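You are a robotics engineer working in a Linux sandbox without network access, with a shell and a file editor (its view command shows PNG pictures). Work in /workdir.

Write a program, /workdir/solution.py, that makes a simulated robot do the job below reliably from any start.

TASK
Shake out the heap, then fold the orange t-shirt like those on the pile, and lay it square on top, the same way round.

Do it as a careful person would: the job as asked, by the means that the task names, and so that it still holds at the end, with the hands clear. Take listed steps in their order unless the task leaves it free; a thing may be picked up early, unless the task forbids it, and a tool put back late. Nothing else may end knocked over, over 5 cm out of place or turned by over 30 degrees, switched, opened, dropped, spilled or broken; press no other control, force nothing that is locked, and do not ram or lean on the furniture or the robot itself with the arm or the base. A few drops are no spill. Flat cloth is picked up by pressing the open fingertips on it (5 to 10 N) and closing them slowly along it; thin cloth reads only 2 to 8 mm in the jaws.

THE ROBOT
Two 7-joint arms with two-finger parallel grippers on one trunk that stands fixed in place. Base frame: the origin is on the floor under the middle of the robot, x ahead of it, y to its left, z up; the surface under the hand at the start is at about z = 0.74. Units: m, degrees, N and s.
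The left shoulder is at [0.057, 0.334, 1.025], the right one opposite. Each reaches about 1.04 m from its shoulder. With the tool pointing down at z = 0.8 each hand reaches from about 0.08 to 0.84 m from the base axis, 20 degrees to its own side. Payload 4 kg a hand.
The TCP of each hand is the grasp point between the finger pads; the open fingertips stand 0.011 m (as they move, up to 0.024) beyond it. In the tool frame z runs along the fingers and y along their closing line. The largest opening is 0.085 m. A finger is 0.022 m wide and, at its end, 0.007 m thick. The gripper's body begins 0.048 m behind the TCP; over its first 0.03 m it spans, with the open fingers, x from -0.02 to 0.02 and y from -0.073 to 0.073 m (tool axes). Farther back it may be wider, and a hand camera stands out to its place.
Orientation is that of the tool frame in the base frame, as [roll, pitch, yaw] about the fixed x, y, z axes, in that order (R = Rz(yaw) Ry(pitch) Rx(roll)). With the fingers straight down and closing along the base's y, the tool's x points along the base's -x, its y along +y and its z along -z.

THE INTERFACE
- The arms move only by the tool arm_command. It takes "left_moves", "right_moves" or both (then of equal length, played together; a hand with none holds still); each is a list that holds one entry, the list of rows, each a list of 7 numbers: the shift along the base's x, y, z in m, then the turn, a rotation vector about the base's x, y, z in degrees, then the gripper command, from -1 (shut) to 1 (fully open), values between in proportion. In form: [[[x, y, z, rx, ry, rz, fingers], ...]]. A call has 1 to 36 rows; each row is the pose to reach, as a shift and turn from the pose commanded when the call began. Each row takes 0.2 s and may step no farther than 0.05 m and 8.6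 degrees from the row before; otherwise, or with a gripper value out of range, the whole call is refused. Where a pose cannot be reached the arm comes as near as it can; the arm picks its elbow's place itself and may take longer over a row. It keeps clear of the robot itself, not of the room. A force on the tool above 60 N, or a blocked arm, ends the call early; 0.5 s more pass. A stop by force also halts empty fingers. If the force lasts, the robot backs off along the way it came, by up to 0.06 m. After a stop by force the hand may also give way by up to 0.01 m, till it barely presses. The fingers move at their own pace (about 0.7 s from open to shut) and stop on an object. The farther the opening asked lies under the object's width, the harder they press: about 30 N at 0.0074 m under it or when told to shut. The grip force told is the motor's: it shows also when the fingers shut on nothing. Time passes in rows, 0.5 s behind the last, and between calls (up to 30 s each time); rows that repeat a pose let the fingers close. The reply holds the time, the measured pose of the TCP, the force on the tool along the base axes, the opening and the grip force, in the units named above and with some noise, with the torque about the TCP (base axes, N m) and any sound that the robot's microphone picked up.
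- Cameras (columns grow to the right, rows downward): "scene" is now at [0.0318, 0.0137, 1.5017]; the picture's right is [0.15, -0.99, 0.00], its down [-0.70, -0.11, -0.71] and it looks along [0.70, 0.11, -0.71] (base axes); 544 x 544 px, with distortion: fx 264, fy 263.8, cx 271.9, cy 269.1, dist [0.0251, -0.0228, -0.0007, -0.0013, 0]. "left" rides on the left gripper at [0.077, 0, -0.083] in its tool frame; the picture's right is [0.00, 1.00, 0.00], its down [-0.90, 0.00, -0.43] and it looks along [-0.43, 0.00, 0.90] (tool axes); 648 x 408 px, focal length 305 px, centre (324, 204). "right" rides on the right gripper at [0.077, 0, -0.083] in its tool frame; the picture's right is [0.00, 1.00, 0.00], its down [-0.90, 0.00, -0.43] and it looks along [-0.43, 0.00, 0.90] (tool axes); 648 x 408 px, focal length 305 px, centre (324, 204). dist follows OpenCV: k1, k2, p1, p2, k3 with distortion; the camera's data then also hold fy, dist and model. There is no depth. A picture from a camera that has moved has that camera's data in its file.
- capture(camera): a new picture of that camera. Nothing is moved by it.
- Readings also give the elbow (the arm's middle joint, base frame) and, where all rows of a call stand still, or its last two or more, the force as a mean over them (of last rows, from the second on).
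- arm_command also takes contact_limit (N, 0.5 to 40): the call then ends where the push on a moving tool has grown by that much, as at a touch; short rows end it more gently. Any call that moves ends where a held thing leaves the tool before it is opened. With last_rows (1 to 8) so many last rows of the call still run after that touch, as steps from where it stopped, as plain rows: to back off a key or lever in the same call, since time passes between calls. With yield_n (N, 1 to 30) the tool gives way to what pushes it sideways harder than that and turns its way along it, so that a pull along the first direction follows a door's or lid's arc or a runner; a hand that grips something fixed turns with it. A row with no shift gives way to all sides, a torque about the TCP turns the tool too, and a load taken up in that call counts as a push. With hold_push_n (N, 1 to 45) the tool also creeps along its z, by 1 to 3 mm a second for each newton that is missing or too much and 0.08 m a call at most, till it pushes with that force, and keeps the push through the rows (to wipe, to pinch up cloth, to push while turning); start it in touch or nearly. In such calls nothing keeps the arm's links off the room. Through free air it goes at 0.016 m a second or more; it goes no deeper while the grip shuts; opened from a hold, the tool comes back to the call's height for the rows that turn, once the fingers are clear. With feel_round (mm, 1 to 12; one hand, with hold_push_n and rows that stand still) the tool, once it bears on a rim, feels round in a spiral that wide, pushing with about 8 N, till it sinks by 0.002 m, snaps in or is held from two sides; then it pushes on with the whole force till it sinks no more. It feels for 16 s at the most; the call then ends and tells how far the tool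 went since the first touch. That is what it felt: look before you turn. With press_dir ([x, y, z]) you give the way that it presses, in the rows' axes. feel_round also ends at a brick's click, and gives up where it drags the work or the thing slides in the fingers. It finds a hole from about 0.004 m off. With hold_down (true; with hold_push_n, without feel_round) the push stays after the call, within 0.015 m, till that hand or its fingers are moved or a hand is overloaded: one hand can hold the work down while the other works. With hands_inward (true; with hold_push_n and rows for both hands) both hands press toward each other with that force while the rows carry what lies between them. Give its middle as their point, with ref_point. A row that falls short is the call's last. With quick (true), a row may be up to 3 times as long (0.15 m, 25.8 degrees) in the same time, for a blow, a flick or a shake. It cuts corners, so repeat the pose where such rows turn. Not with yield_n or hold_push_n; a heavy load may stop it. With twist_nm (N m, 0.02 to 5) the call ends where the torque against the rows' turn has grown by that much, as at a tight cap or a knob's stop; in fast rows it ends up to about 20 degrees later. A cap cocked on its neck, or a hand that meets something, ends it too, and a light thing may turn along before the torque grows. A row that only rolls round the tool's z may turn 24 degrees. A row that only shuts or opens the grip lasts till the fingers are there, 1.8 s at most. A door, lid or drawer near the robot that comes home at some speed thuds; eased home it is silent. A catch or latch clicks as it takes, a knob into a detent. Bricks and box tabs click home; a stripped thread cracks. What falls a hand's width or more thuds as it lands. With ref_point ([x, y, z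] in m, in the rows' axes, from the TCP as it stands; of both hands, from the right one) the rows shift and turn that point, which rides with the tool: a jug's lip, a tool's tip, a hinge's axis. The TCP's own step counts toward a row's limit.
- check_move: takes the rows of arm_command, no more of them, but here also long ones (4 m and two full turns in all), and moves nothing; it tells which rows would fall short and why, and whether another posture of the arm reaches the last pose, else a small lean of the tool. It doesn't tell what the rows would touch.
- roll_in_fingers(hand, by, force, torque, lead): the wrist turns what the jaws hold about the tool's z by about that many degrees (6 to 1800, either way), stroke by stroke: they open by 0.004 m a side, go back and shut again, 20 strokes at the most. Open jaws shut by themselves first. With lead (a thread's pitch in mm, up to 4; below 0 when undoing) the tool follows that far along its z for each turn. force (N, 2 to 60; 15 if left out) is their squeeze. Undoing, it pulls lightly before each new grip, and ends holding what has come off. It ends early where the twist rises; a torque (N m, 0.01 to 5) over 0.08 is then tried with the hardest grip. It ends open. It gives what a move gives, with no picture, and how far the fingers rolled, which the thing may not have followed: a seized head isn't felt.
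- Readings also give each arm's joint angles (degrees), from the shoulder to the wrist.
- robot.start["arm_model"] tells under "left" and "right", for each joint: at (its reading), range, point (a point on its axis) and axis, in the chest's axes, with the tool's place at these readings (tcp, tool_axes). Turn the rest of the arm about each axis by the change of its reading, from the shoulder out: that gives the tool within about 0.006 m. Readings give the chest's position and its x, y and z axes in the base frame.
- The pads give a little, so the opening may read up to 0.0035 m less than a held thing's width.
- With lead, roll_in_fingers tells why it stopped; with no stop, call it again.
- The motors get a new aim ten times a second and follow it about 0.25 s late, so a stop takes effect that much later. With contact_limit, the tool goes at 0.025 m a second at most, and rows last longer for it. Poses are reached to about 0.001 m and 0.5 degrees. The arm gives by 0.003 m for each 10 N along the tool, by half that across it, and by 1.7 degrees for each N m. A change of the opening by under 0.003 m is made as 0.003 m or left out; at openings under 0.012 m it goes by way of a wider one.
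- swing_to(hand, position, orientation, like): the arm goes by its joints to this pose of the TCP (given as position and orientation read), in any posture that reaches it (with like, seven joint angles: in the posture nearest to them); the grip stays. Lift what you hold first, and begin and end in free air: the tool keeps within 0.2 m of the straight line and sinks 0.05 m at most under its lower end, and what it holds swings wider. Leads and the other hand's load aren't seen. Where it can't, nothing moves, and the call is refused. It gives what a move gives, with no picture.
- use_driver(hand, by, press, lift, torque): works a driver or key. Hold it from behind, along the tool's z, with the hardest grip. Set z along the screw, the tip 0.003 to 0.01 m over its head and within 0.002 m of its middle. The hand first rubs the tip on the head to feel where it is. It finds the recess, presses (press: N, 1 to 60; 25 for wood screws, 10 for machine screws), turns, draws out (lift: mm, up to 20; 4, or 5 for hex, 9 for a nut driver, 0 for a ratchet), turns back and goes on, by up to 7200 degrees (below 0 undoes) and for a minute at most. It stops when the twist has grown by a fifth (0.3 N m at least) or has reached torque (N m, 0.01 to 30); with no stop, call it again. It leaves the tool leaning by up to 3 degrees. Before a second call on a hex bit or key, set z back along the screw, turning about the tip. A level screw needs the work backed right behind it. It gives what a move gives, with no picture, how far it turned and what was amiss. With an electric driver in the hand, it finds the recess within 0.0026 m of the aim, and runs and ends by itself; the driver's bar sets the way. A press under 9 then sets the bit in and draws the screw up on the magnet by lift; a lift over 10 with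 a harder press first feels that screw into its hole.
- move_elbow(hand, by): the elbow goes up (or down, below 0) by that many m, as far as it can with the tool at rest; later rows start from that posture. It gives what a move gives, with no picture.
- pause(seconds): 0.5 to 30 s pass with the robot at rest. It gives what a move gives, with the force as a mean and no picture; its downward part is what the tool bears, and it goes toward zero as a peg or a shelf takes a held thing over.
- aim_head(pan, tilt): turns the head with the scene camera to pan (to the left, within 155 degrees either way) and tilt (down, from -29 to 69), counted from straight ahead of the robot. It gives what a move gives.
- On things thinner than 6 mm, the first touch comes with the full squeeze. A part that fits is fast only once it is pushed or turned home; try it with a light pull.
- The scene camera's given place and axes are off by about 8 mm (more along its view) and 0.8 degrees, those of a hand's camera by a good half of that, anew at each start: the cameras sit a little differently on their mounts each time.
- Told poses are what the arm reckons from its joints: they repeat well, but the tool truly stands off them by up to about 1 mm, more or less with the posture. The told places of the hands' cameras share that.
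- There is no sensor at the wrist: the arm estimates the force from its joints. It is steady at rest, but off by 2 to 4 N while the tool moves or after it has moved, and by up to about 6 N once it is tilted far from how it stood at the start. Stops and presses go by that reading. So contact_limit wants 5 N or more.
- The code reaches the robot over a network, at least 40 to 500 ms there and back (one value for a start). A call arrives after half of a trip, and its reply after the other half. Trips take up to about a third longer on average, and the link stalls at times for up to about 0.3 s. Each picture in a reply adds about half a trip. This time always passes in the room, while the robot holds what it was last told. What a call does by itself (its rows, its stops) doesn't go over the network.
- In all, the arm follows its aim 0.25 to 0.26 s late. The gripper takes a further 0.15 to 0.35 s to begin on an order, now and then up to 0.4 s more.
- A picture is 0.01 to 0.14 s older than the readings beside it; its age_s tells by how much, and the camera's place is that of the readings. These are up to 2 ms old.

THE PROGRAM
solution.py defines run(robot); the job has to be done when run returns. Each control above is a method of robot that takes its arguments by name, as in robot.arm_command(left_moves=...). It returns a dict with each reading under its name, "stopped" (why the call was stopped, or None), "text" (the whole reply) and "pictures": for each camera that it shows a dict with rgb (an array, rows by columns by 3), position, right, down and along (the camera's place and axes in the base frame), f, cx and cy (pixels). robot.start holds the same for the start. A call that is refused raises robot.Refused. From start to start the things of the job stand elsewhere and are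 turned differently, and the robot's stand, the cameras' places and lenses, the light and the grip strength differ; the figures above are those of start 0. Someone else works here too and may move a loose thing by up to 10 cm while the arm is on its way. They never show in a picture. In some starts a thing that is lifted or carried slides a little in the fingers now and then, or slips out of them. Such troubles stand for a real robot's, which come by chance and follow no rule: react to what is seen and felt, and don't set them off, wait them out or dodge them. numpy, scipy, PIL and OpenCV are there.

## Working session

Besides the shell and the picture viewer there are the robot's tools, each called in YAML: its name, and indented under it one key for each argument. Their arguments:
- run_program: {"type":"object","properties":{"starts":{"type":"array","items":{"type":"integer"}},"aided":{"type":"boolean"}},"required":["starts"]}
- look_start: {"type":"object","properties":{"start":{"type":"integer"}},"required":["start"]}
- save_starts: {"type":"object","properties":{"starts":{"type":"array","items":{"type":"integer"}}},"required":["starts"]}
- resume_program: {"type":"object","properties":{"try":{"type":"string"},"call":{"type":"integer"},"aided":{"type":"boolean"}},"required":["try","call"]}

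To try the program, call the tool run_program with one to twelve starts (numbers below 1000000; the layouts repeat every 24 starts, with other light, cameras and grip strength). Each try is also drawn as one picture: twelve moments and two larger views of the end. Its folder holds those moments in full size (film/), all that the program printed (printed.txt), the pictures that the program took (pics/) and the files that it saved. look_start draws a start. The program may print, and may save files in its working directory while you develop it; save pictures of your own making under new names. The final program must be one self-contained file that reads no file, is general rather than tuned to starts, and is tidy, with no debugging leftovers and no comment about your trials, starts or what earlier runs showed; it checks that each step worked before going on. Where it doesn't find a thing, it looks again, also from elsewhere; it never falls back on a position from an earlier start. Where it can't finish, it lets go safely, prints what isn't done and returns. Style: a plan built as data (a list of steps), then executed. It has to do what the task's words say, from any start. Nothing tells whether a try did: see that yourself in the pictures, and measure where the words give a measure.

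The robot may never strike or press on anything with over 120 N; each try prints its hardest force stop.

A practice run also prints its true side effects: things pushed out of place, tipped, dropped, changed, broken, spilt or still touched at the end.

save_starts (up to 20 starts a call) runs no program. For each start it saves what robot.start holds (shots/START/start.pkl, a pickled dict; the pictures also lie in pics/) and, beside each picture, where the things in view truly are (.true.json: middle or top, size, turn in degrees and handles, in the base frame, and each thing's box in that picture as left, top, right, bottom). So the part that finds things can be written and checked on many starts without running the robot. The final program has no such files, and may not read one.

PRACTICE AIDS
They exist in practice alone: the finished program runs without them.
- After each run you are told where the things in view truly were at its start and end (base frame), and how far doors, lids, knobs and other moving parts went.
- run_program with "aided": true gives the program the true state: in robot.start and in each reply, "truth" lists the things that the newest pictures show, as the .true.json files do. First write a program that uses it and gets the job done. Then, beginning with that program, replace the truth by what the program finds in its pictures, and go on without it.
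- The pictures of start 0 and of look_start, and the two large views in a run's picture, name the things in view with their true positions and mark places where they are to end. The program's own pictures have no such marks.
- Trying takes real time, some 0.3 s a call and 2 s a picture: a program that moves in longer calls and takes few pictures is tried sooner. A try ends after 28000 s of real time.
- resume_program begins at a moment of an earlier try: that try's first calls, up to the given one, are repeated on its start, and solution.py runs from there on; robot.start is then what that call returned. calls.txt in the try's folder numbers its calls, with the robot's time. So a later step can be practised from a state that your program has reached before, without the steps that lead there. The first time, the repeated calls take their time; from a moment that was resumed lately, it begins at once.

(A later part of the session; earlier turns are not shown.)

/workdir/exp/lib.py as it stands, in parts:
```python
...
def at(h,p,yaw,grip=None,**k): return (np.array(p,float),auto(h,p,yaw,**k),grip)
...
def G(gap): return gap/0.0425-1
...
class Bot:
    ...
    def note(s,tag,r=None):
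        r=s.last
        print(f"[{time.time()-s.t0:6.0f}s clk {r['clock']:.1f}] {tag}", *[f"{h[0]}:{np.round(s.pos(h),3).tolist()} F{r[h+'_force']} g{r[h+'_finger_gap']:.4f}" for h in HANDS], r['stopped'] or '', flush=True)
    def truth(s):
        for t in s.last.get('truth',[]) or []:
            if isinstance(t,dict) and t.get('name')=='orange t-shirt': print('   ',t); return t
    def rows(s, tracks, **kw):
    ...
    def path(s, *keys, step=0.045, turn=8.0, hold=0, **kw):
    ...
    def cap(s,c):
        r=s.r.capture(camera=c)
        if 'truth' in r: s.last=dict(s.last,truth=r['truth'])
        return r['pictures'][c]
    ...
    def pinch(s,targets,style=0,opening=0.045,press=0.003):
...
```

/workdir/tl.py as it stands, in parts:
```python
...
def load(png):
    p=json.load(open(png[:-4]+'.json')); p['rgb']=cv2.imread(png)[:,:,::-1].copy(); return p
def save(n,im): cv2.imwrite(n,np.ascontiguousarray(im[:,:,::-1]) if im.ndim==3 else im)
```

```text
truly, at the end (base frame, m): orange t-shirt middle [0.443, -0.105, 0.747], its own corners (two of the hem, then the upper outer ends) [[0.284, -0.234, 0.745], [0.306, 0.071, 0.749], [0.572, 0.096, 0.741], [0.474, -0.246, 0.741]], the middle of its top edge [0.647, -0.152, 0.742], 73% lying open; folded orange t-shirt middle [0.449, 0.339, 0.771], turned -99.0 degrees; folded orange t-shirt middle [0.458, 0.334, 0.75], turned -101.0 degrees; white basket middle [0.77, 0.32, 0.77], turned -90.0 degrees
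truly, parts that move: light switch rocker turns from -7 (shut) to 7 (open) degrees: 7 at the start, 7 to 7 on the way, 7 at the end
': 0.787, 'own_corners': [[0.317, -0.377, 0.76], [0.461, -0.121, 0.746], [0.319, 0.213, 0.767], [0.533, -0.26, 0.747]], 'lies_open': 0.53, 'neck': [0.477, 0.015, 0.742]}
[   577s clk 71.2] down l:[0.444, -0.122, 0.765] F[0.6, -0.7, 8.7] g0.0461 r:[0.309, -0.358, 0.78] F[-2.6, -0.2, 0.5] g0.0048 
[   694s clk 79.3] closed l:[0.444, -0.122, 0.768] F[0.4, -1.2, 7.2] g0.0064 r:[0.309, -0.358, 0.78] F[-2.1, 0.8, -0.2] g0.0048 
[   726s clk 83.5] up l:[0.668, 0.03, 1.266] F[1.7, 3.6, 1.4] g0.0035 r:[0.669, -0.191, 1.27] F[-1.8, -0.5, -2.2] g0.0048 
    {'name': 'orange t-shirt', 'centre': [0.67, -0.094, 1.047], 'corners': [[0.611, 0.031, 0.879], [0.622, -0.241, 0.936], [0.688, -0.229, 0.904], [0.695, 0.051, 1.254]], 'top_z': 1.277, 'own_corners': [[0.688, -0.208, 1.255], [0.687, 0.038, 1.252], [0.619, 0.037, 0.875], [0.657, -0.162, 0.952]], 'lies_open': 0.16, 'neck': [0.705, -0.142, 0.845]}
[   740s clk 86.4] stretch l:[0.668, 0.074, 1.267] F[1.1, 1.4, 0.7] g0.0035 r:[0.669, -0.237, 1.27] F[-1.4, 1.7, 0.3] g0.0048 stopped in row 6 (right hand): the force on the tool changed by as much as was asked; the commanded pose now lies on the row's line, as far along as the tool got
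span 0.3113249267244755
    {'name': 'orange t-shirt', 'centre': [0.66, -0.101, 1.054], 'corners': [[0.618, 0.071, 0.875], [0.62, -0.291, 0.94], [0.693, -0.259, 1.258], [0.694, 0.095, 1.254]], 'top_z': 1.277, 'own_corners': [[0.688, -0.254, 1.255], [0.686, 0.083, 1.252], [0.627, 0.072, 0.871], [0.619, -0.209, 0.953]], 'lies_open': 0.13, 'neck': [0.667, -0.144, 0.847]}
[   771s clk 90.5] laid l:[0.279, 0.073, 0.775] F[0.7, -3.9, 0.4] g0.0035 r:[0.278, -0.233, 0.776] F[0.8, 3.4, 3.1] g0.0048 
    {'name': 'orange t-shirt', 'centre': [0.442, -0.106, 0.747], 'corners': [[0.286, 0.096, 0.762], [0.26, -0.231, 0.757], [0.567, -0.288, 0.742], [0.633, 0.062, 0.753]], 'top_z': 0.785, 'own_corners': [[0.287, -0.251, 0.755], [0.287, 0.086, 0.755], [0.573, 0.096, 0.741], [0.474, -0.246, 0.741]], 'lies_open': 0.73, 'neck': [0.647, -0.152, 0.742]}
[   811s clk 95.6] end l:[0.4, 0.372, 1.0] F[1.3, 0.5, 1.1] g0.0451 r:[0.549, -0.132, 1.15] F[-1.5, 0.2, -1.0] g0.0851 
    {'name': 'orange t-shirt', 'centre': [0.443, -0.105, 0.747], 'corners': [[0.279, 0.079, 0.745], [0.251, -0.232, 0.758], [0.582, -0.272, 0.741], [0.633, 0.062, 0.752]], 'top_z': 0.78, 'own_corners': [[0.284, -0.234, 0.745], [0.306, 0.071, 0.749], [0.572, 0.096, 0.741], [0.474, -0.246, 0.741]], 'lies_open': 0.73, 'neck': [0.647, -0.152, 0.742]}

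start 10: the program ran to its end; ended at 105 s after 37 calls; force stops 0; side effects: none; picture: runs/006_start10/film.png
truly, at the start (base frame, m): orange t-shirt middle [0.655, -0.059, 0.772], its own corners (two of the hem, then the upper outer ends) [[0.703, -0.097, 0.742], [0.651, -0.042, 0.741], [0.651, 0.054, 0.747], [0.716, -0.015, 0.753]], the middle of its top edge [0.651, 0.063, 0.744], 19% lying open; folded orange t-shirt middle [0.57, 0.283, 0.771], turned -80.0 degrees; folded orange t-shirt middle [0.582, 0.295, 0.75], turned -82.0 degrees
truly, at the end (base frame, m): orange t-shirt middle [0.494, -0.109, 0.745], its own corners (two of the hem, then the upper outer ends) [[0.714, -0.311, 0.749], [0.73, 0.028, 0.742], [0.407, 0.155, 0.752], [0.39, -0.357, 0.746]], the middle of its top edge [0.469, -0.096, 0.746], 72% lying open; folded orange t-shirt middle [0.57, 0.283, 0.771], turned -80.0 degrees; folded orange t-shirt middle [0.582, 0.295, 0.75], turned -82.0 degrees
truly, parts that move: light switch rocker turns from -7 (shut) to 7 (open) degrees: 7 at the start, 7 to 7 on the way, 7 at the end
op_z': 0.792, 'own_corners': [[0.438, -0.421, 0.752], [0.511, -0.22, 0.742], [0.436, 0.149, 0.767], [0.67, -0.304, 0.746]], 'lies_open': 0.55, 'neck': [0.617, -0.028, 0.742]}
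[   612s clk 78.4] down l:[0.43, 0.136, 0.781] F[1.4, -0.3, 1.1] g0.0027 r:[0.653, -0.304, 0.764] F[-0.7, -0.4, 5.1] g0.0452 
[   698s clk 86.1] closed l:[0.43, 0.136, 0.781] F[1.2, -0.6, 1.0] g0.0027 r:[0.654, -0.302, 0.766] F[1.3, 1.5, 7.2] g0.0064 
[   734s clk 90.2] up l:[0.791, 0.053, 1.27] F[1.6, 0.1, -1.6] g0.0027 r:[0.789, -0.329, 1.266] F[0.7, -1.2, -2.2] g0.0032 
    {'name': 'orange t-shirt', 'centre': [0.804, -0.144, 1.078], 'corners': [[0.776, -0.315, 0.881], [0.813, -0.339, 1.251], [0.924, -0.074, 1.116], [0.791, 0.059, 1.272]], 'top_z': 1.272, 'own_corners': [[0.787, -0.318, 0.856], [0.79, 0.007, 0.876], [0.807, 0.062, 1.264], [0.805, -0.341, 1.26]], 'lies_open': 0.28, 'neck': [0.91, -0.132, 1.104]}
[   760s clk 94.9] stretch l:[0.789, 0.135, 1.271] F[1.3, -3.5, -1.3] g0.0027 r:[0.79, -0.41, 1.269] F[1.2, 3.9, -0.4] g0.0032 stopped in row 10 (right hand): the force on the tool changed by as much as was asked; the commanded pose now lies on the row's line, as far along as the tool got
span 0.5445023599581548
    {'name': 'orange t-shirt', 'centre': [0.803, -0.138, 1.135], 'corners': [[0.791, 0.141, 1.272], [0.806, -0.422, 1.263], [0.814, -0.42, 1.253], [0.806, 0.146, 1.263]], 'top_z': 1.272, 'own_corners': [[0.805, -0.305, 0.888], [0.792, 0.011, 0.905], [0.806, 0.146, 1.263], [0.806, -0.422, 1.263]], 'lies_open': 0.17, 'neck': [0.842, -0.134, 1.192]}
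[   789s clk 99.1] laid l:[0.4, 0.132, 0.775] F[2.2, -2.8, 1.6] g0.0027 r:[0.399, -0.405, 0.775] F[2.4, 2.1, 0.2] g0.0032 
    {'name': 'orange t-shirt', 'centre': [0.498, -0.133, 0.746], 'corners': [[0.408, 0.146, 0.761], [0.406, -0.417, 0.758], [0.737, -0.307, 0.749], [0.721, 0.026, 0.742]], 'top_z': 0.777, 'own_corners': [[0.737, -0.307, 0.749], [0.721, 0.026, 0.742], [0.408, 0.146, 0.761], [0.406, -0.417, 0.758]], 'lies_open': 0.72, 'neck': [0.466, -0.128, 0.751]}
[   832s clk 104.5] end l:[0.4, 0.315, 1.0] F[1.6, -0.1, 0.2] g0.0452 r:[0.67, -0.187, 1.15] F[1.2, 0.1, -0.4] g0.0853 
    {'name': 'orange t-shirt', 'centre': [0.494, -0.109, 0.745], 'corners': [[0.362, -0.353, 0.75], [0.714, -0.311, 0.749], [0.73, 0.028, 0.742], [0.39, 0.157, 0.751]], 'top_z': 0.768, 'own_corners': [[0.714, -0.311, 0.749], [0.73, 0.028, 0.742], [0.407, 0.155, 0.752], [0.39, -0.357, 0.746]], 'lies_open': 0.72, 'neck': [0.469, -0.096, 0.746]}

start 11: the program ran to its end; ended at 86 s after 37 calls; force stops 0; side effects: none; picture: runs/006_start11/film.png
truly, at the start (base frame, m): orange t-shirt middle [0.595, -0.015, 0.772], its own corners (two of the hem, then the upper outer ends) [[0.627, -0.068, 0.742], [0.598, 0.002, 0.741], [0.631, 0.092, 0.747], [0.668, 0.004, 0.753]], the middle of its top edge [0.634, 0.1, 0.744], 19% lying open; folded orange t-shirt middle [0.53, 0.339, 0.771], turned -96.0 degrees; folded orange t-shirt middle [0.54, 0.336, 0.75], turned -99.0 degrees; white basket middle [0.82, 0.32, 0.77], turned -90.0 degrees
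truly, at the end (base frame, m): orange t-shirt middle [0.494, -0.075, 0.748], its own corners (two of the hem, then the upper outer ends) [[0.354, -0.243, 0.759], [0.511, -0.12, 0.741], [0.72, -0.076, 0.741], [0.371, 0.093, 0.753]], the middle of its top edge [0.567, 0.103, 0.743], 64% lying open; folded orange t-shirt middle [0.53, 0.339, 0.771], turned -96.0 degrees; folded orange t-shirt middle [0.54, 0.336, 0.75], turned -99.0 degrees
truly, parts that move: light switch rocker turns from -7 (shut) to 7 (open) degrees: 7 at the start, 7 to 7 on the way, 7 at the end
65]], 'top_z': 0.789, 'own_corners': [[0.399, -0.388, 0.76], [0.558, -0.124, 0.747], [0.399, 0.222, 0.768], [0.63, -0.24, 0.744]], 'lies_open': 0.56, 'neck': [0.561, 0.029, 0.742]}
[   497s clk 65.8] down l:[0.601, -0.24, 0.766] F[-0.4, 2.0, 0.5] g0.0452 r:[0.389, -0.369, 0.781] F[-0.7, 0.2, -1.0] g0.0032 
[   535s clk 69.3] closed l:[0.605, -0.242, 0.768] F[-0.6, 2.0, 8.3] g0.0032 r:[0.389, -0.369, 0.781] F[-0.7, 0.2, -1.0] g0.0032 
[   605s clk 73.6] up l:[0.749, 0.062, 1.262] F[0.5, 4.6, 0.9] g0.0029 r:[0.749, -0.222, 1.271] F[-0.8, 0.4, 0.0] g0.0032 
    {'name': 'orange t-shirt', 'centre': [0.756, -0.067, 1.062], 'corners': [[0.698, -0.185, 0.958], [0.772, -0.24, 1.26], [0.812, 0.099, 0.96], [0.786, 0.105, 1.056]], 'top_z': 1.279, 'own_corners': [[0.772, -0.24, 1.26], [0.749, -0.089, 0.99], [0.778, -0.035, 0.761], [0.783, 0.064, 1.238]], 'lies_open': 0.11, 'neck': [0.788, 0.093, 1.014]}
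[   636s clk 75.7] stretch l:[0.749, 0.088, 1.264] F[1.5, 4.4, 0.4] g0.0029 r:[0.75, -0.248, 1.269] F[-0.1, 0.4, 0.5] g0.0032 stopped in row 4 (left hand): the force on the tool changed by as much as was asked; the commanded pose now lies on the row's line, as far along as the tool got
span 0.3360439257001977
    {'name': 'orange t-shirt', 'centre': [0.741, -0.071, 1.074], 'corners': [[0.7, -0.214, 0.99], [0.772, -0.266, 1.259], [0.781, 0.125, 1.059], [0.769, 0.121, 1.05]], 'top_z': 1.278, 'own_corners': [[0.772, -0.266, 1.259], [0.708, -0.111, 1.011], [0.737, -0.049, 0.769], [0.783, 0.09, 1.24]], 'lies_open': 0.11, 'neck': [0.762, 0.102, 1.009]}
[   689s clk 79.8] laid l:[0.36, 0.082, 0.775] F[2.7, -1.3, 0.9] g0.0029 r:[0.359, -0.245, 0.777] F[-0.6, 1.6, 0.1] g0.0032 
    {'name': 'orange t-shirt', 'centre': [0.495, -0.076, 0.748], 'corners': [[0.343, 0.092, 0.742], [0.369, -0.265, 0.756], [0.754, -0.101, 0.75], [0.626, 0.105, 0.742]], 'top_z': 0.785, 'own_corners': [[0.369, -0.265, 0.756], [0.511, -0.12, 0.742], [0.72, -0.076, 0.741], [0.374, 0.095, 0.742]], 'lies_open': 0.62, 'neck': [0.567, 0.103, 0.743]}
[   724s clk 85.4] end l:[0.4, 0.368, 1.0] F[1.8, 0.8, -1.2] g0.0447 r:[0.63, -0.131, 1.152] F[-1.4, -0.1, 0.3] g0.0853 
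    {'name': 'orange t-shirt', 'centre': [0.494, -0.075, 0.748], 'corners': [[0.342, 0.094, 0.752], [0.322, -0.251, 0.767], [0.754, -0.101, 0.75], [0.626, 0.106, 0.742]], 'top_z': 0.779, 'own_corners': [[0.354, -0.243, 0.759], [0.511, -0.12, 0.741], [0.72, -0.076, 0.741], [0.371, 0.093, 0.753]], 'lies_open': 0.64, 'neck': [0.567, 0.103, 0.743]}
```

```bash
cd /workdir; cat >> tl.py <<'EOF'
import glob
def pics(run,cam='scene'): return sorted(glob.glob(f'/workdir/runs/{run}/pics/*_{cam}.png'))
def tile(ims,n):
    h=max(i.shape[0] for i in ims); w=max(i.shape[1] for i in ims)
    ims=[np.pad(i,((0,h-i.shape[0]),(0,w-i.shape[1]),(0,0))) for i in ims]
    ims+=[np.zeros_like(ims[0])]*(-len(ims)%n)
    return np.vstack([np.hstack(ims[k:k+n]) for k in range(0,len(ims),n)])
def lab(im,t): im=np.ascontiguousarray(im); cv2.putText(im,str(t),(4,16),0,0.55,(0,255,255),2); return im
EOF
python3 -c "
from tl import *
ims=[lab(load(pics(f'006_start{i}','right')[-1])['rgb'][::-1,::-1][:,30:-30],i) for i in (0,3,6,9,4,10,2,8,11)]
save('view/a.png',tile(ims,3))
ims=[]
for i in (0,4,6,1,5,10):
    f=pics(f'006_start{i}')[1:]
    ims+=[lab(load(x)['rgb'][70:370,130:390],f'{i}:{k}') for k,x in enumerate(f) if k in (0,1,2,3,4,5,7)]
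save('view/b.png',tile(ims,7))
"
```

```text
(no output)
```

View /workdir/view/a.png

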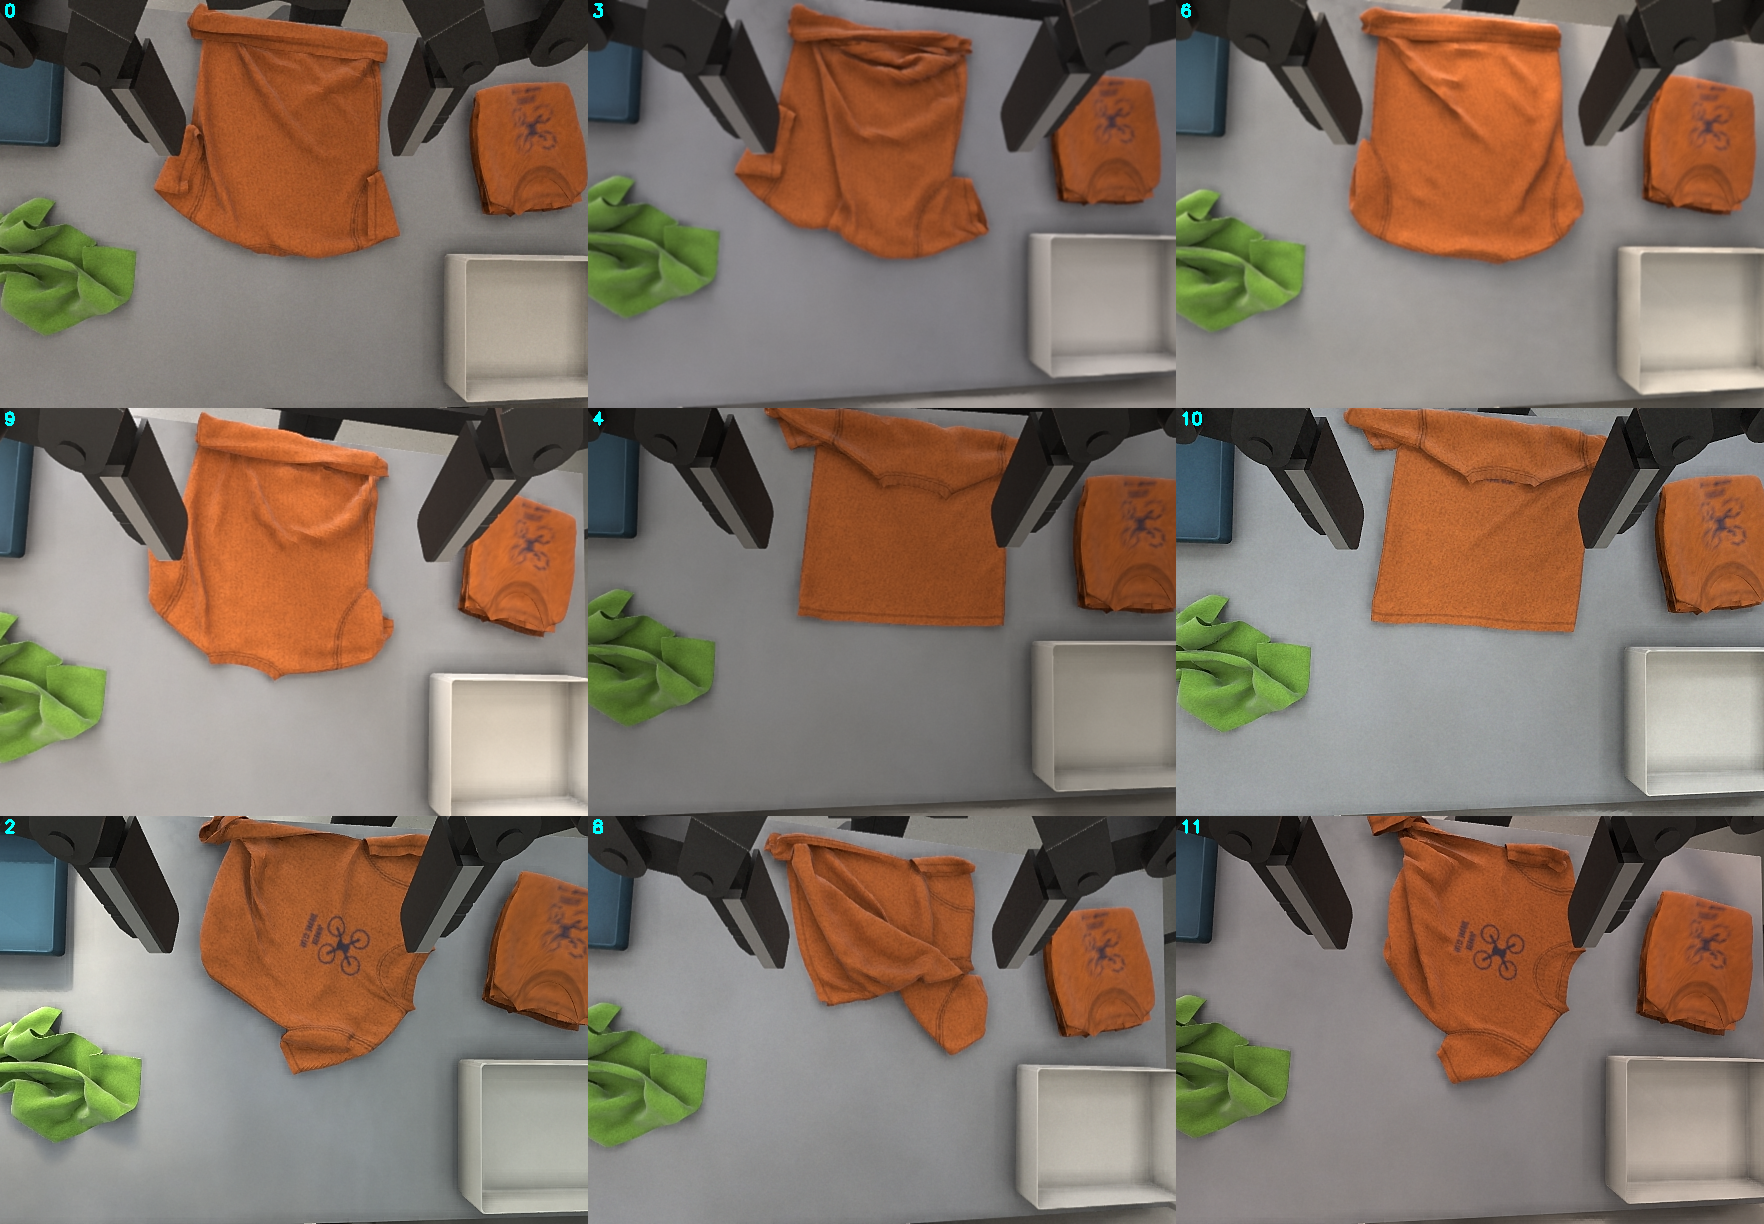

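View /workdir/view/b.png

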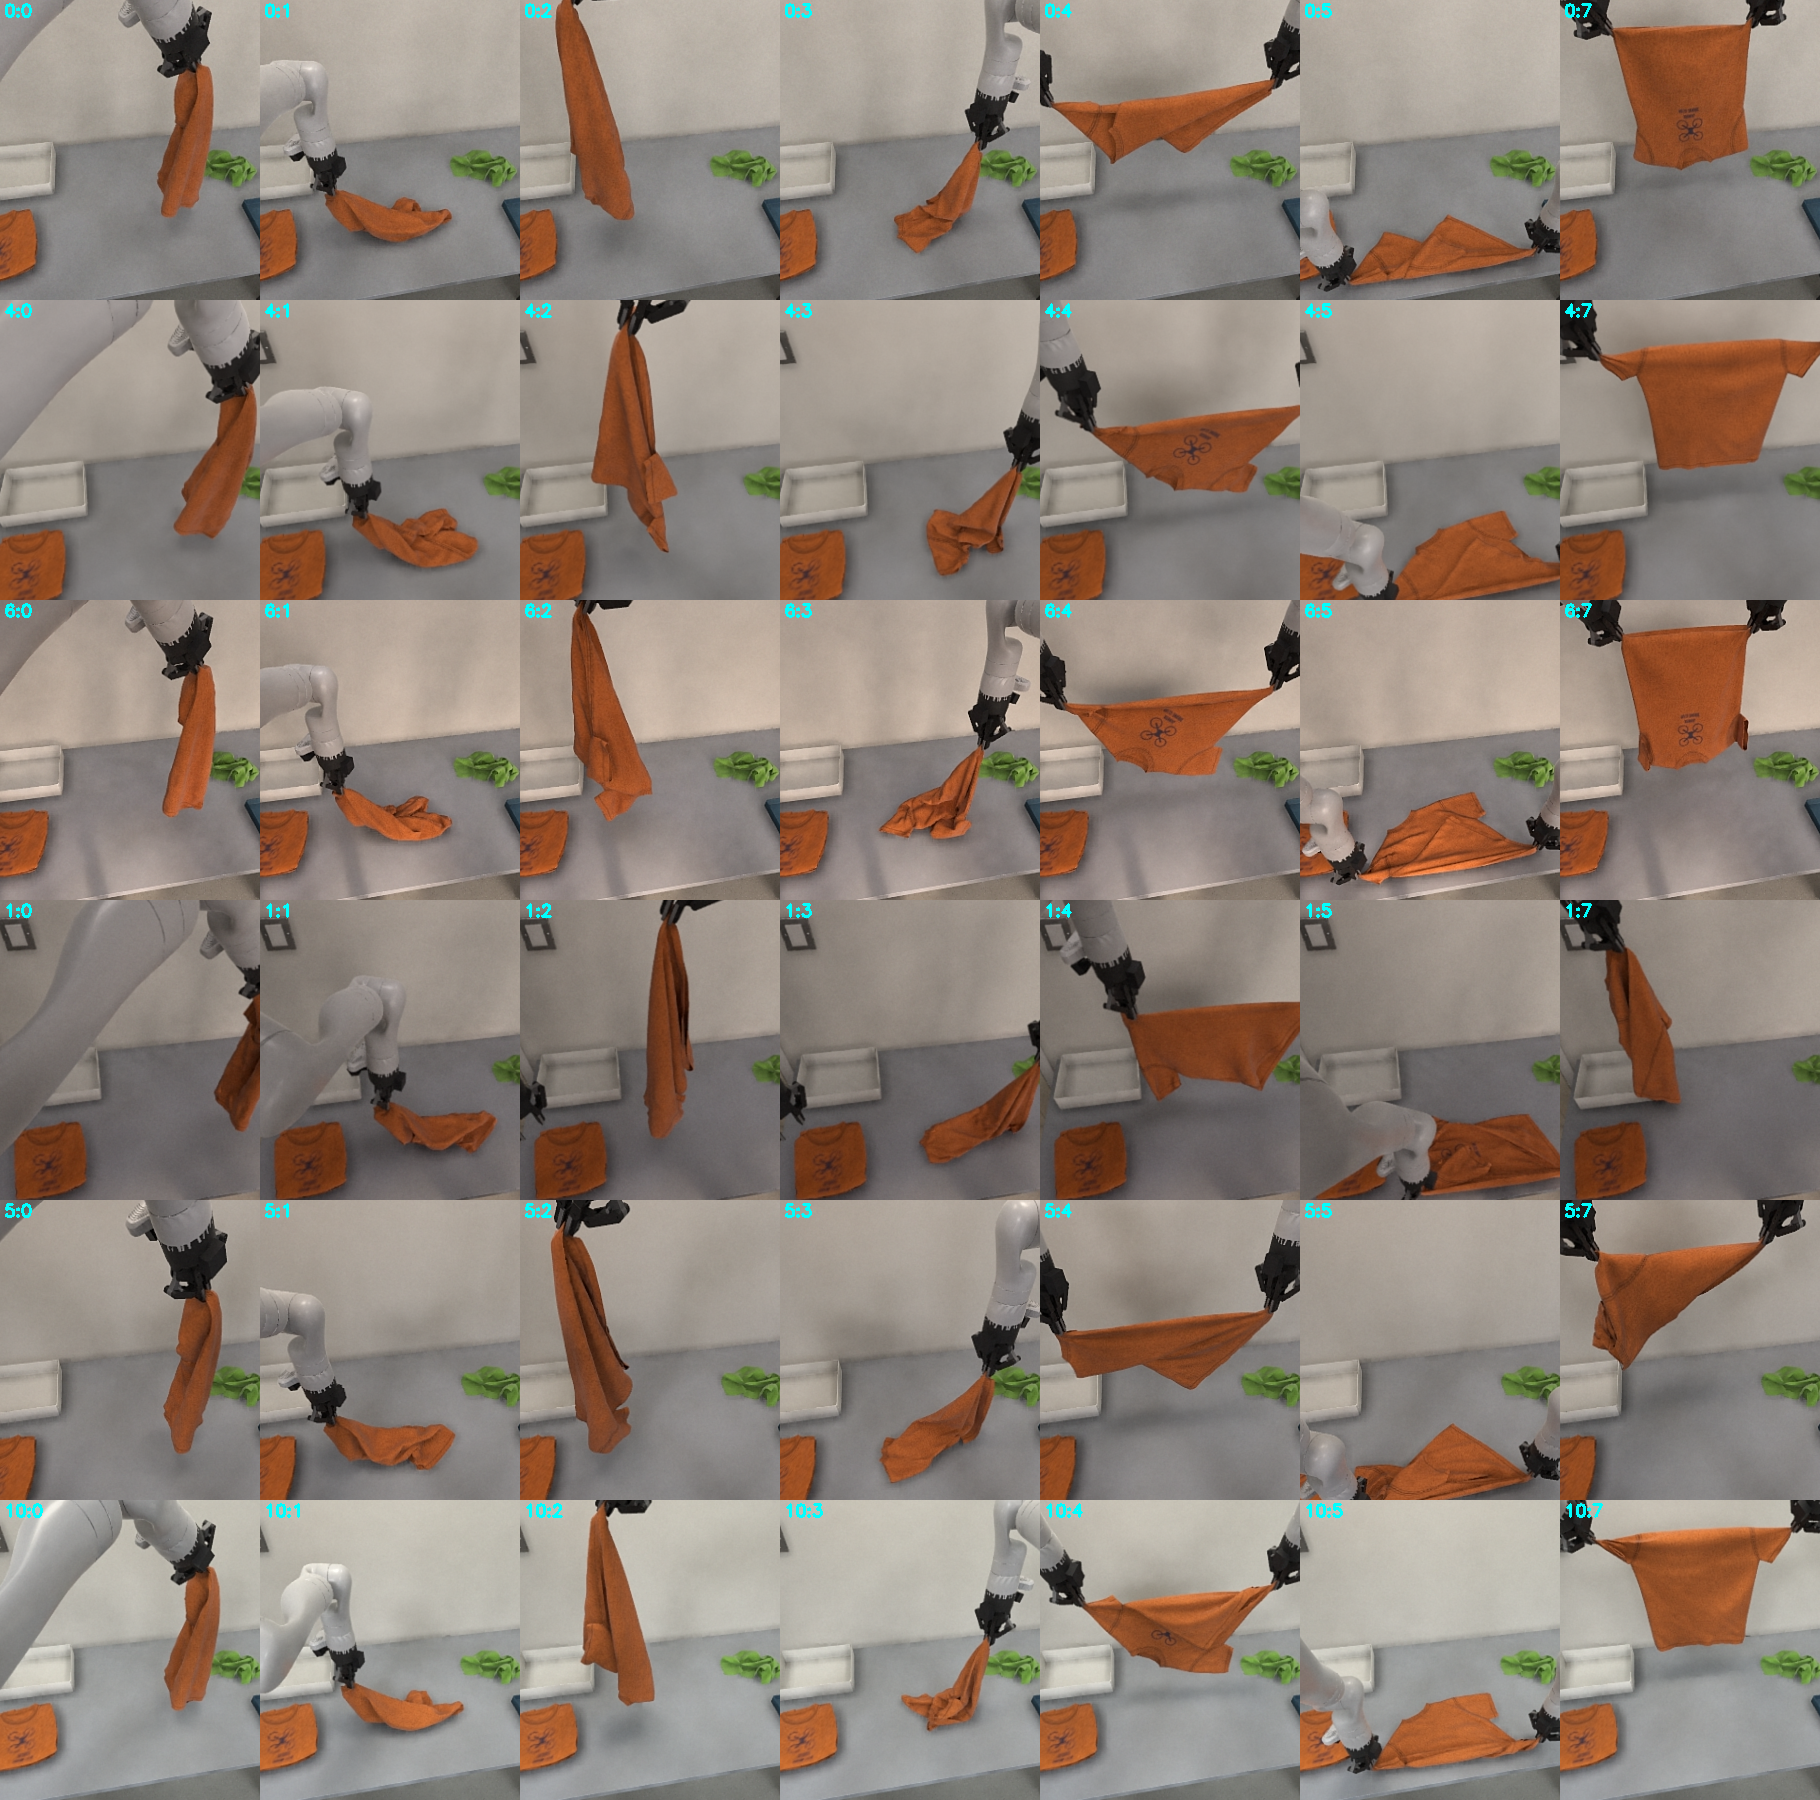

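```bash
cd /workdir; tail -12 runs/006_start4/calls.txt | tr '\n' ';'; python3 - <<'EOF'
s=open('exp/lib.py').read()
s=s.replace("DOWN =","""def print(*a,**k):
    with open('log.txt','a') as f: f.write(' '.join(map(str,a))+'\\n')
DOWN =""",1)
s=s.replace("print('   ',t)","print('   ',t['own_corners'],'neck',t['neck'],'open',t['lies_open'],'top',t['top_z'])")
open('exp/lib.py','w').write(s)
EOF
cat > exp/e4.py <<'EOF'
def run(robot):
    b=Bot(robot); b.note('start'); b.cap('scene'); t=b.truth()
    def view():
        b.path({'left':at('left',[0.4,0.35,1.0],45),'right':at('right',[0.56,-0.15,1.02],0,1,least=24)}); b.cap('right'); return np.array(b.truth()['own_corners'])
    C=np.array(t['own_corners'])
    R,L=C[0][:2],C[1][:2]; e=(L-R)/np.linalg.norm(L-R); n=np.array([e[1],-e[0]])
    a=np.degrees(np.arctan2(n[1],n[0]))
    tests=[({'left':(L-0.025*e-0.008*n,a+90),'right':(R+0.025*e-0.024*n,a-90)},0.04),
           ({'left':(L-0.12*e-0.012*n,a),'right':(np.array([0.42,-0.322]),a)},0.035)]
    for tg,op in tests:
        b.pinch(tg,0,op)
        base={h:b.cmd[h][0].copy() for h in tg}
        b.cap('left'); b.cap('right')
        b.path({h:(base[h]+[-0.02,0,0.07],None,None) for h in tg}); b.note('lifted'); b.cap('left'); b.cap('right'); b.cap('scene'); b.truth()
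        b.path({h:(base[h]+[0.01,0,0.03],None,None) for h in tg},{h:(base[h]+[0.025,0,0.006],None,None) for h in tg}); b.note('put')
        b.path({h:(None,None,G(0.03)) for h in tg}); b.note('open'); b.cap('left'); b.cap('right')
        b.path(dict({h:(base[h]+[0.04,0,0.05],None,None) for h in tg},n=3),{h:(base[h]+[0.04,0,0.1],None,None) for h in tg}); b.cap('left'); b.cap('right')
        C=view(); R,L=C[0][:2],C[1][:2]
EOF
cat exp/lib.py exp/e4.py > solution.py; python3 -c "import solution"
```

```text
26 75.5 s arm_command;27 77.2 s arm_command;28 81.4 s arm_command;29 81.6 s capture;30 86.4 s arm_command;31 86.7 s capture;32 93.7 s arm_command;33 94.0 s capture;34 96.2 s arm_command;35 99.9 s arm_command;36 100.2 s capture;37 100.5 s capture;
```

resume_program:
  try: "006_start4"
  call: 37
  aided: true

```text
start 4: the program ran to its end; ended at 140 s after 35 calls; force stops 0; side effects: none; picture: runs/007_start4/film.png
truly, at the start (base frame, m): orange t-shirt middle [0.485, -0.121, 0.772], its own corners (two of the hem, then the upper outer ends) [[0.51, -0.177, 0.742], [0.49, -0.104, 0.741], [0.535, -0.02, 0.747], [0.56, -0.112, 0.753]], the middle of its top edge [0.54, -0.012, 0.744], 19% lying open; folded orange t-shirt middle [0.433, 0.251, 0.771], turned -87.0 degrees; folded orange t-shirt middle [0.443, 0.257, 0.75], turned -90.0 degrees; white basket middle [0.72, 0.22, 0.77], turned -90.0 degrees
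truly, at the end (base frame, m): orange t-shirt middle [0.41, -0.137, 0.746], its own corners (two of the hem, then the upper outer ends) [[0.621, -0.303, 0.742], [0.629, -0.031, 0.749], [0.332, 0.121, 0.742], [0.295, -0.385, 0.746]], the middle of its top edge [0.399, -0.137, 0.746], 68% lying open; folded orange t-shirt middle [0.433, 0.251, 0.771], turned -87.0 degrees; folded orange t-shirt middle [0.443, 0.257, 0.75], turned -90.0 degrees; white basket middle [0.72, 0.22, 0.77], turned -90.0 degrees
```

```bash
cd /workdir; ls runs; cat $(ls -d runs/* | tail -1)/log.txt | cut -c1-200
```

```text
002_start1
004_start0
005_start0
005_start1
005_start2
005_start3
006_start0
006_start1
006_start10
006_start11
006_start2
006_start3
006_start4
006_start5
006_start6
006_start7
006_start8
006_start9
007_start4
[     0s clk 100.5] start l:[0.4, 0.284, 1.0] F[-0.4, -2.1, 0.1] g0.0449 r:[0.532, -0.222, 1.15] F[-0.5, -0.1, -0.1] g0.0852 
    [[0.56, -0.326, 0.745], [0.579, 0.021, 0.752], [0.267, 0.125, 0.742], [0.231, -0.376, 0.746]] neck [0.342, -0.131, 0.746] open 0.71 top 0.764
[     9s clk 105.2] down l:[0.57, -0.004, 0.764] F[-2.0, 0.6, 5.3] g0.0400 r:[0.538, -0.299, 0.765] F[-0.9, -0.9, 5.9] g0.0400 
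[    17s clk 107.0] closed l:[0.57, -0.004, 0.766] F[-0.6, 0.1, 4.3] g0.0020 r:[0.539, -0.299, 0.766] F[1.3, 1.2, 5.7] g0.0036 
[    28s clk 108.8] lifted l:[0.549, -0.004, 0.833] F[0.2, -1.1, 1.7] g0.0016 r:[0.516, -0.3, 0.833] F[-0.8, 0.6, -0.9] g0.0032 
    [[0.527, -0.327, 0.806], [0.552, 0.01, 0.818], [0.28, 0.129, 0.742], [0.244, -0.378, 0.746]] neck [0.353, -0.131, 0.746] open 0.64 top 0.831
[    41s clk 111.1] put l:[0.595, -0.004, 0.77] F[1.6, -0.4, 0.4] g0.0016 r:[0.562, -0.299, 0.77] F[-0.1, -0.4, 0.3] g0.0032 
[    46s clk 112.7] open l:[0.595, -0.004, 0.769] F[1.6, -0.5, 0.1] g0.0296 r:[0.562, -0.299, 0.769] F[-0.2, -1.0, 0.2] g0.0304 
    [[0.591, -0.323, 0.742], [0.614, 0.011, 0.75], [0.294, 0.125, 0.741], [0.267, -0.382, 0.746]] neck [0.373, -0.133, 0.746] open 0.71 top 0.764
[    63s clk 124.0] down l:[0.562, -0.1, 0.765] F[-0.1, -0.4, 5.8] g0.0360 r:[0.419, -0.322, 0.765] F[0.0, 1.1, 7.7] g0.0356 
[    69s clk 125.4] closed l:[0.562, -0.101, 0.767] F[-0.6, -1.0, 5.3] g0.0064 r:[0.42, -0.321, 0.766] F[1.3, 2.0, 4.7] g0.0000 
[    81s clk 127.7] lifted l:[0.541, -0.098, 0.834] F[0.9, -1.6, 0.4] g0.0032 r:[0.399, -0.322, 0.834] F[0.5, 0.6, 0.8] g0.0000 
    [[0.608, -0.28, 0.742], [0.603, -0.047, 0.749], [0.301, 0.118, 0.743], [0.279, -0.391, 0.746]] neck [0.377, -0.142, 0.746] open 0.64 top 0.823
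[    95s clk 130.8] put l:[0.586, -0.099, 0.77] F[2.1, -1.0, 1.6] g0.0032 r:[0.445, -0.322, 0.77] F[1.2, 0.0, 0.8] g0.0000 
[   101s clk 132.3] open l:[0.586, -0.098, 0.769] F[1.6, -1.0, 1.0] g0.0304 r:[0.445, -0.322, 0.771] F[1.2, 0.0, 0.8] g0.0300 
    [[0.621, -0.303, 0.742], [0.629, -0.031, 0.749], [0.332, 0.121, 0.742], [0.295, -0.385, 0.746]] neck [0.399, -0.137, 0.746] open 0.68 top 0.769
```

```bash
cd /workdir; python3 -c "
from tl import *
L=pics('007_start4','left'); R=pics('007_start4','right'); print(len(L),len(R))
L=L[-8:]; R=R[-10:]
c=lambda f: lab(load(f)['rgb'][60:408,140:500],f[-14:-4])
ims=[c(f) for f in L[:4]]+[c(pics('007_start4')[-2])]+[c(f) for f in R[:4]]+[lab(cv2.resize(load(R[4])['rgb'],None,fx=.55,fy=.55),'')]+[c(f) for f in L[4:]]+[lab(cv2.resize(load(R[9])['rgb'],None,fx=.55,fy=.55),'')]
save('view/a.png',tile(ims,5))
"
```

```text
8 11
```

View /workdir/view/a.png

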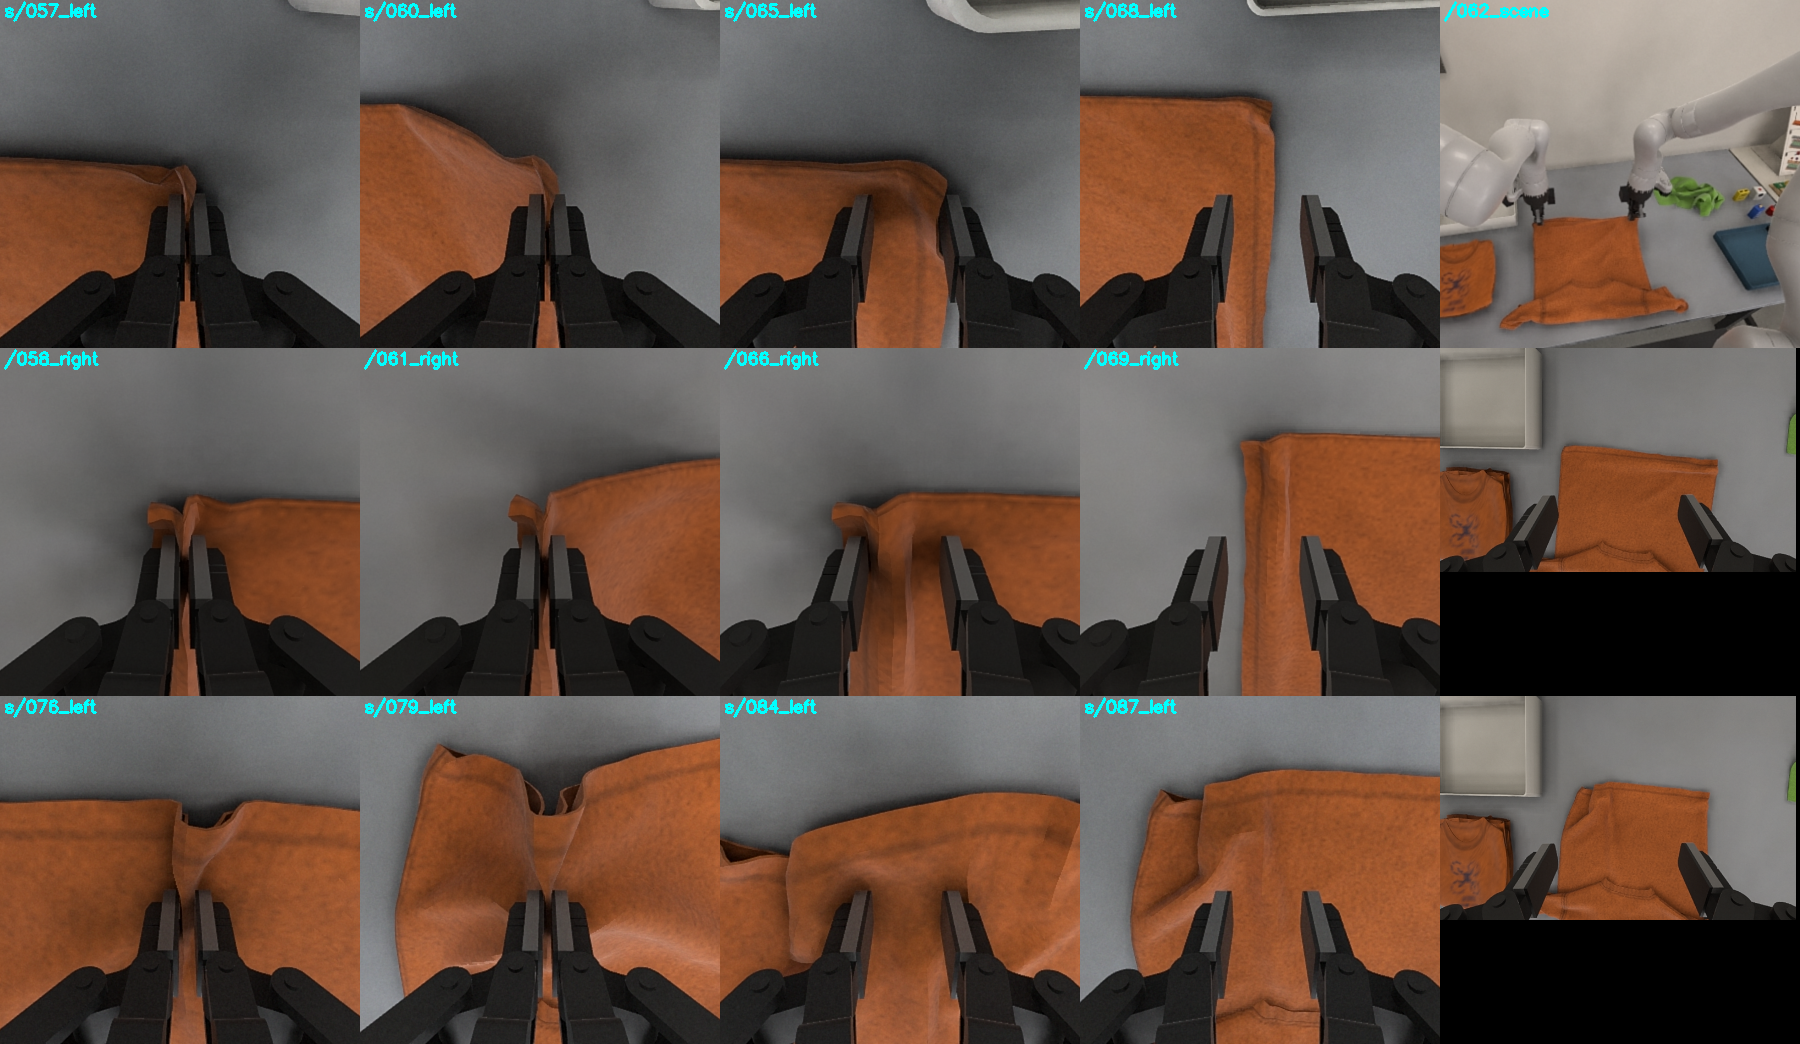

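```bash
cd /workdir; python3 -c "
from tl import *
ims=[]
for i in (0,1,3,7,13,19):
  for h in ('left','right'):
    s=pickle.load(open(f'shots/{i}/start.pkl','rb')); im=s['pictures'][h]['rgb']
    ims.append(lab(cv2.resize(im[225:325,160:490],None,fx=1.8,fy=1.8,interpolation=cv2.INTER_CUBIC),f'{i}{h[0]}'))
save('view/a.png',tile(ims,3))
"
```

```text
(no output)
```

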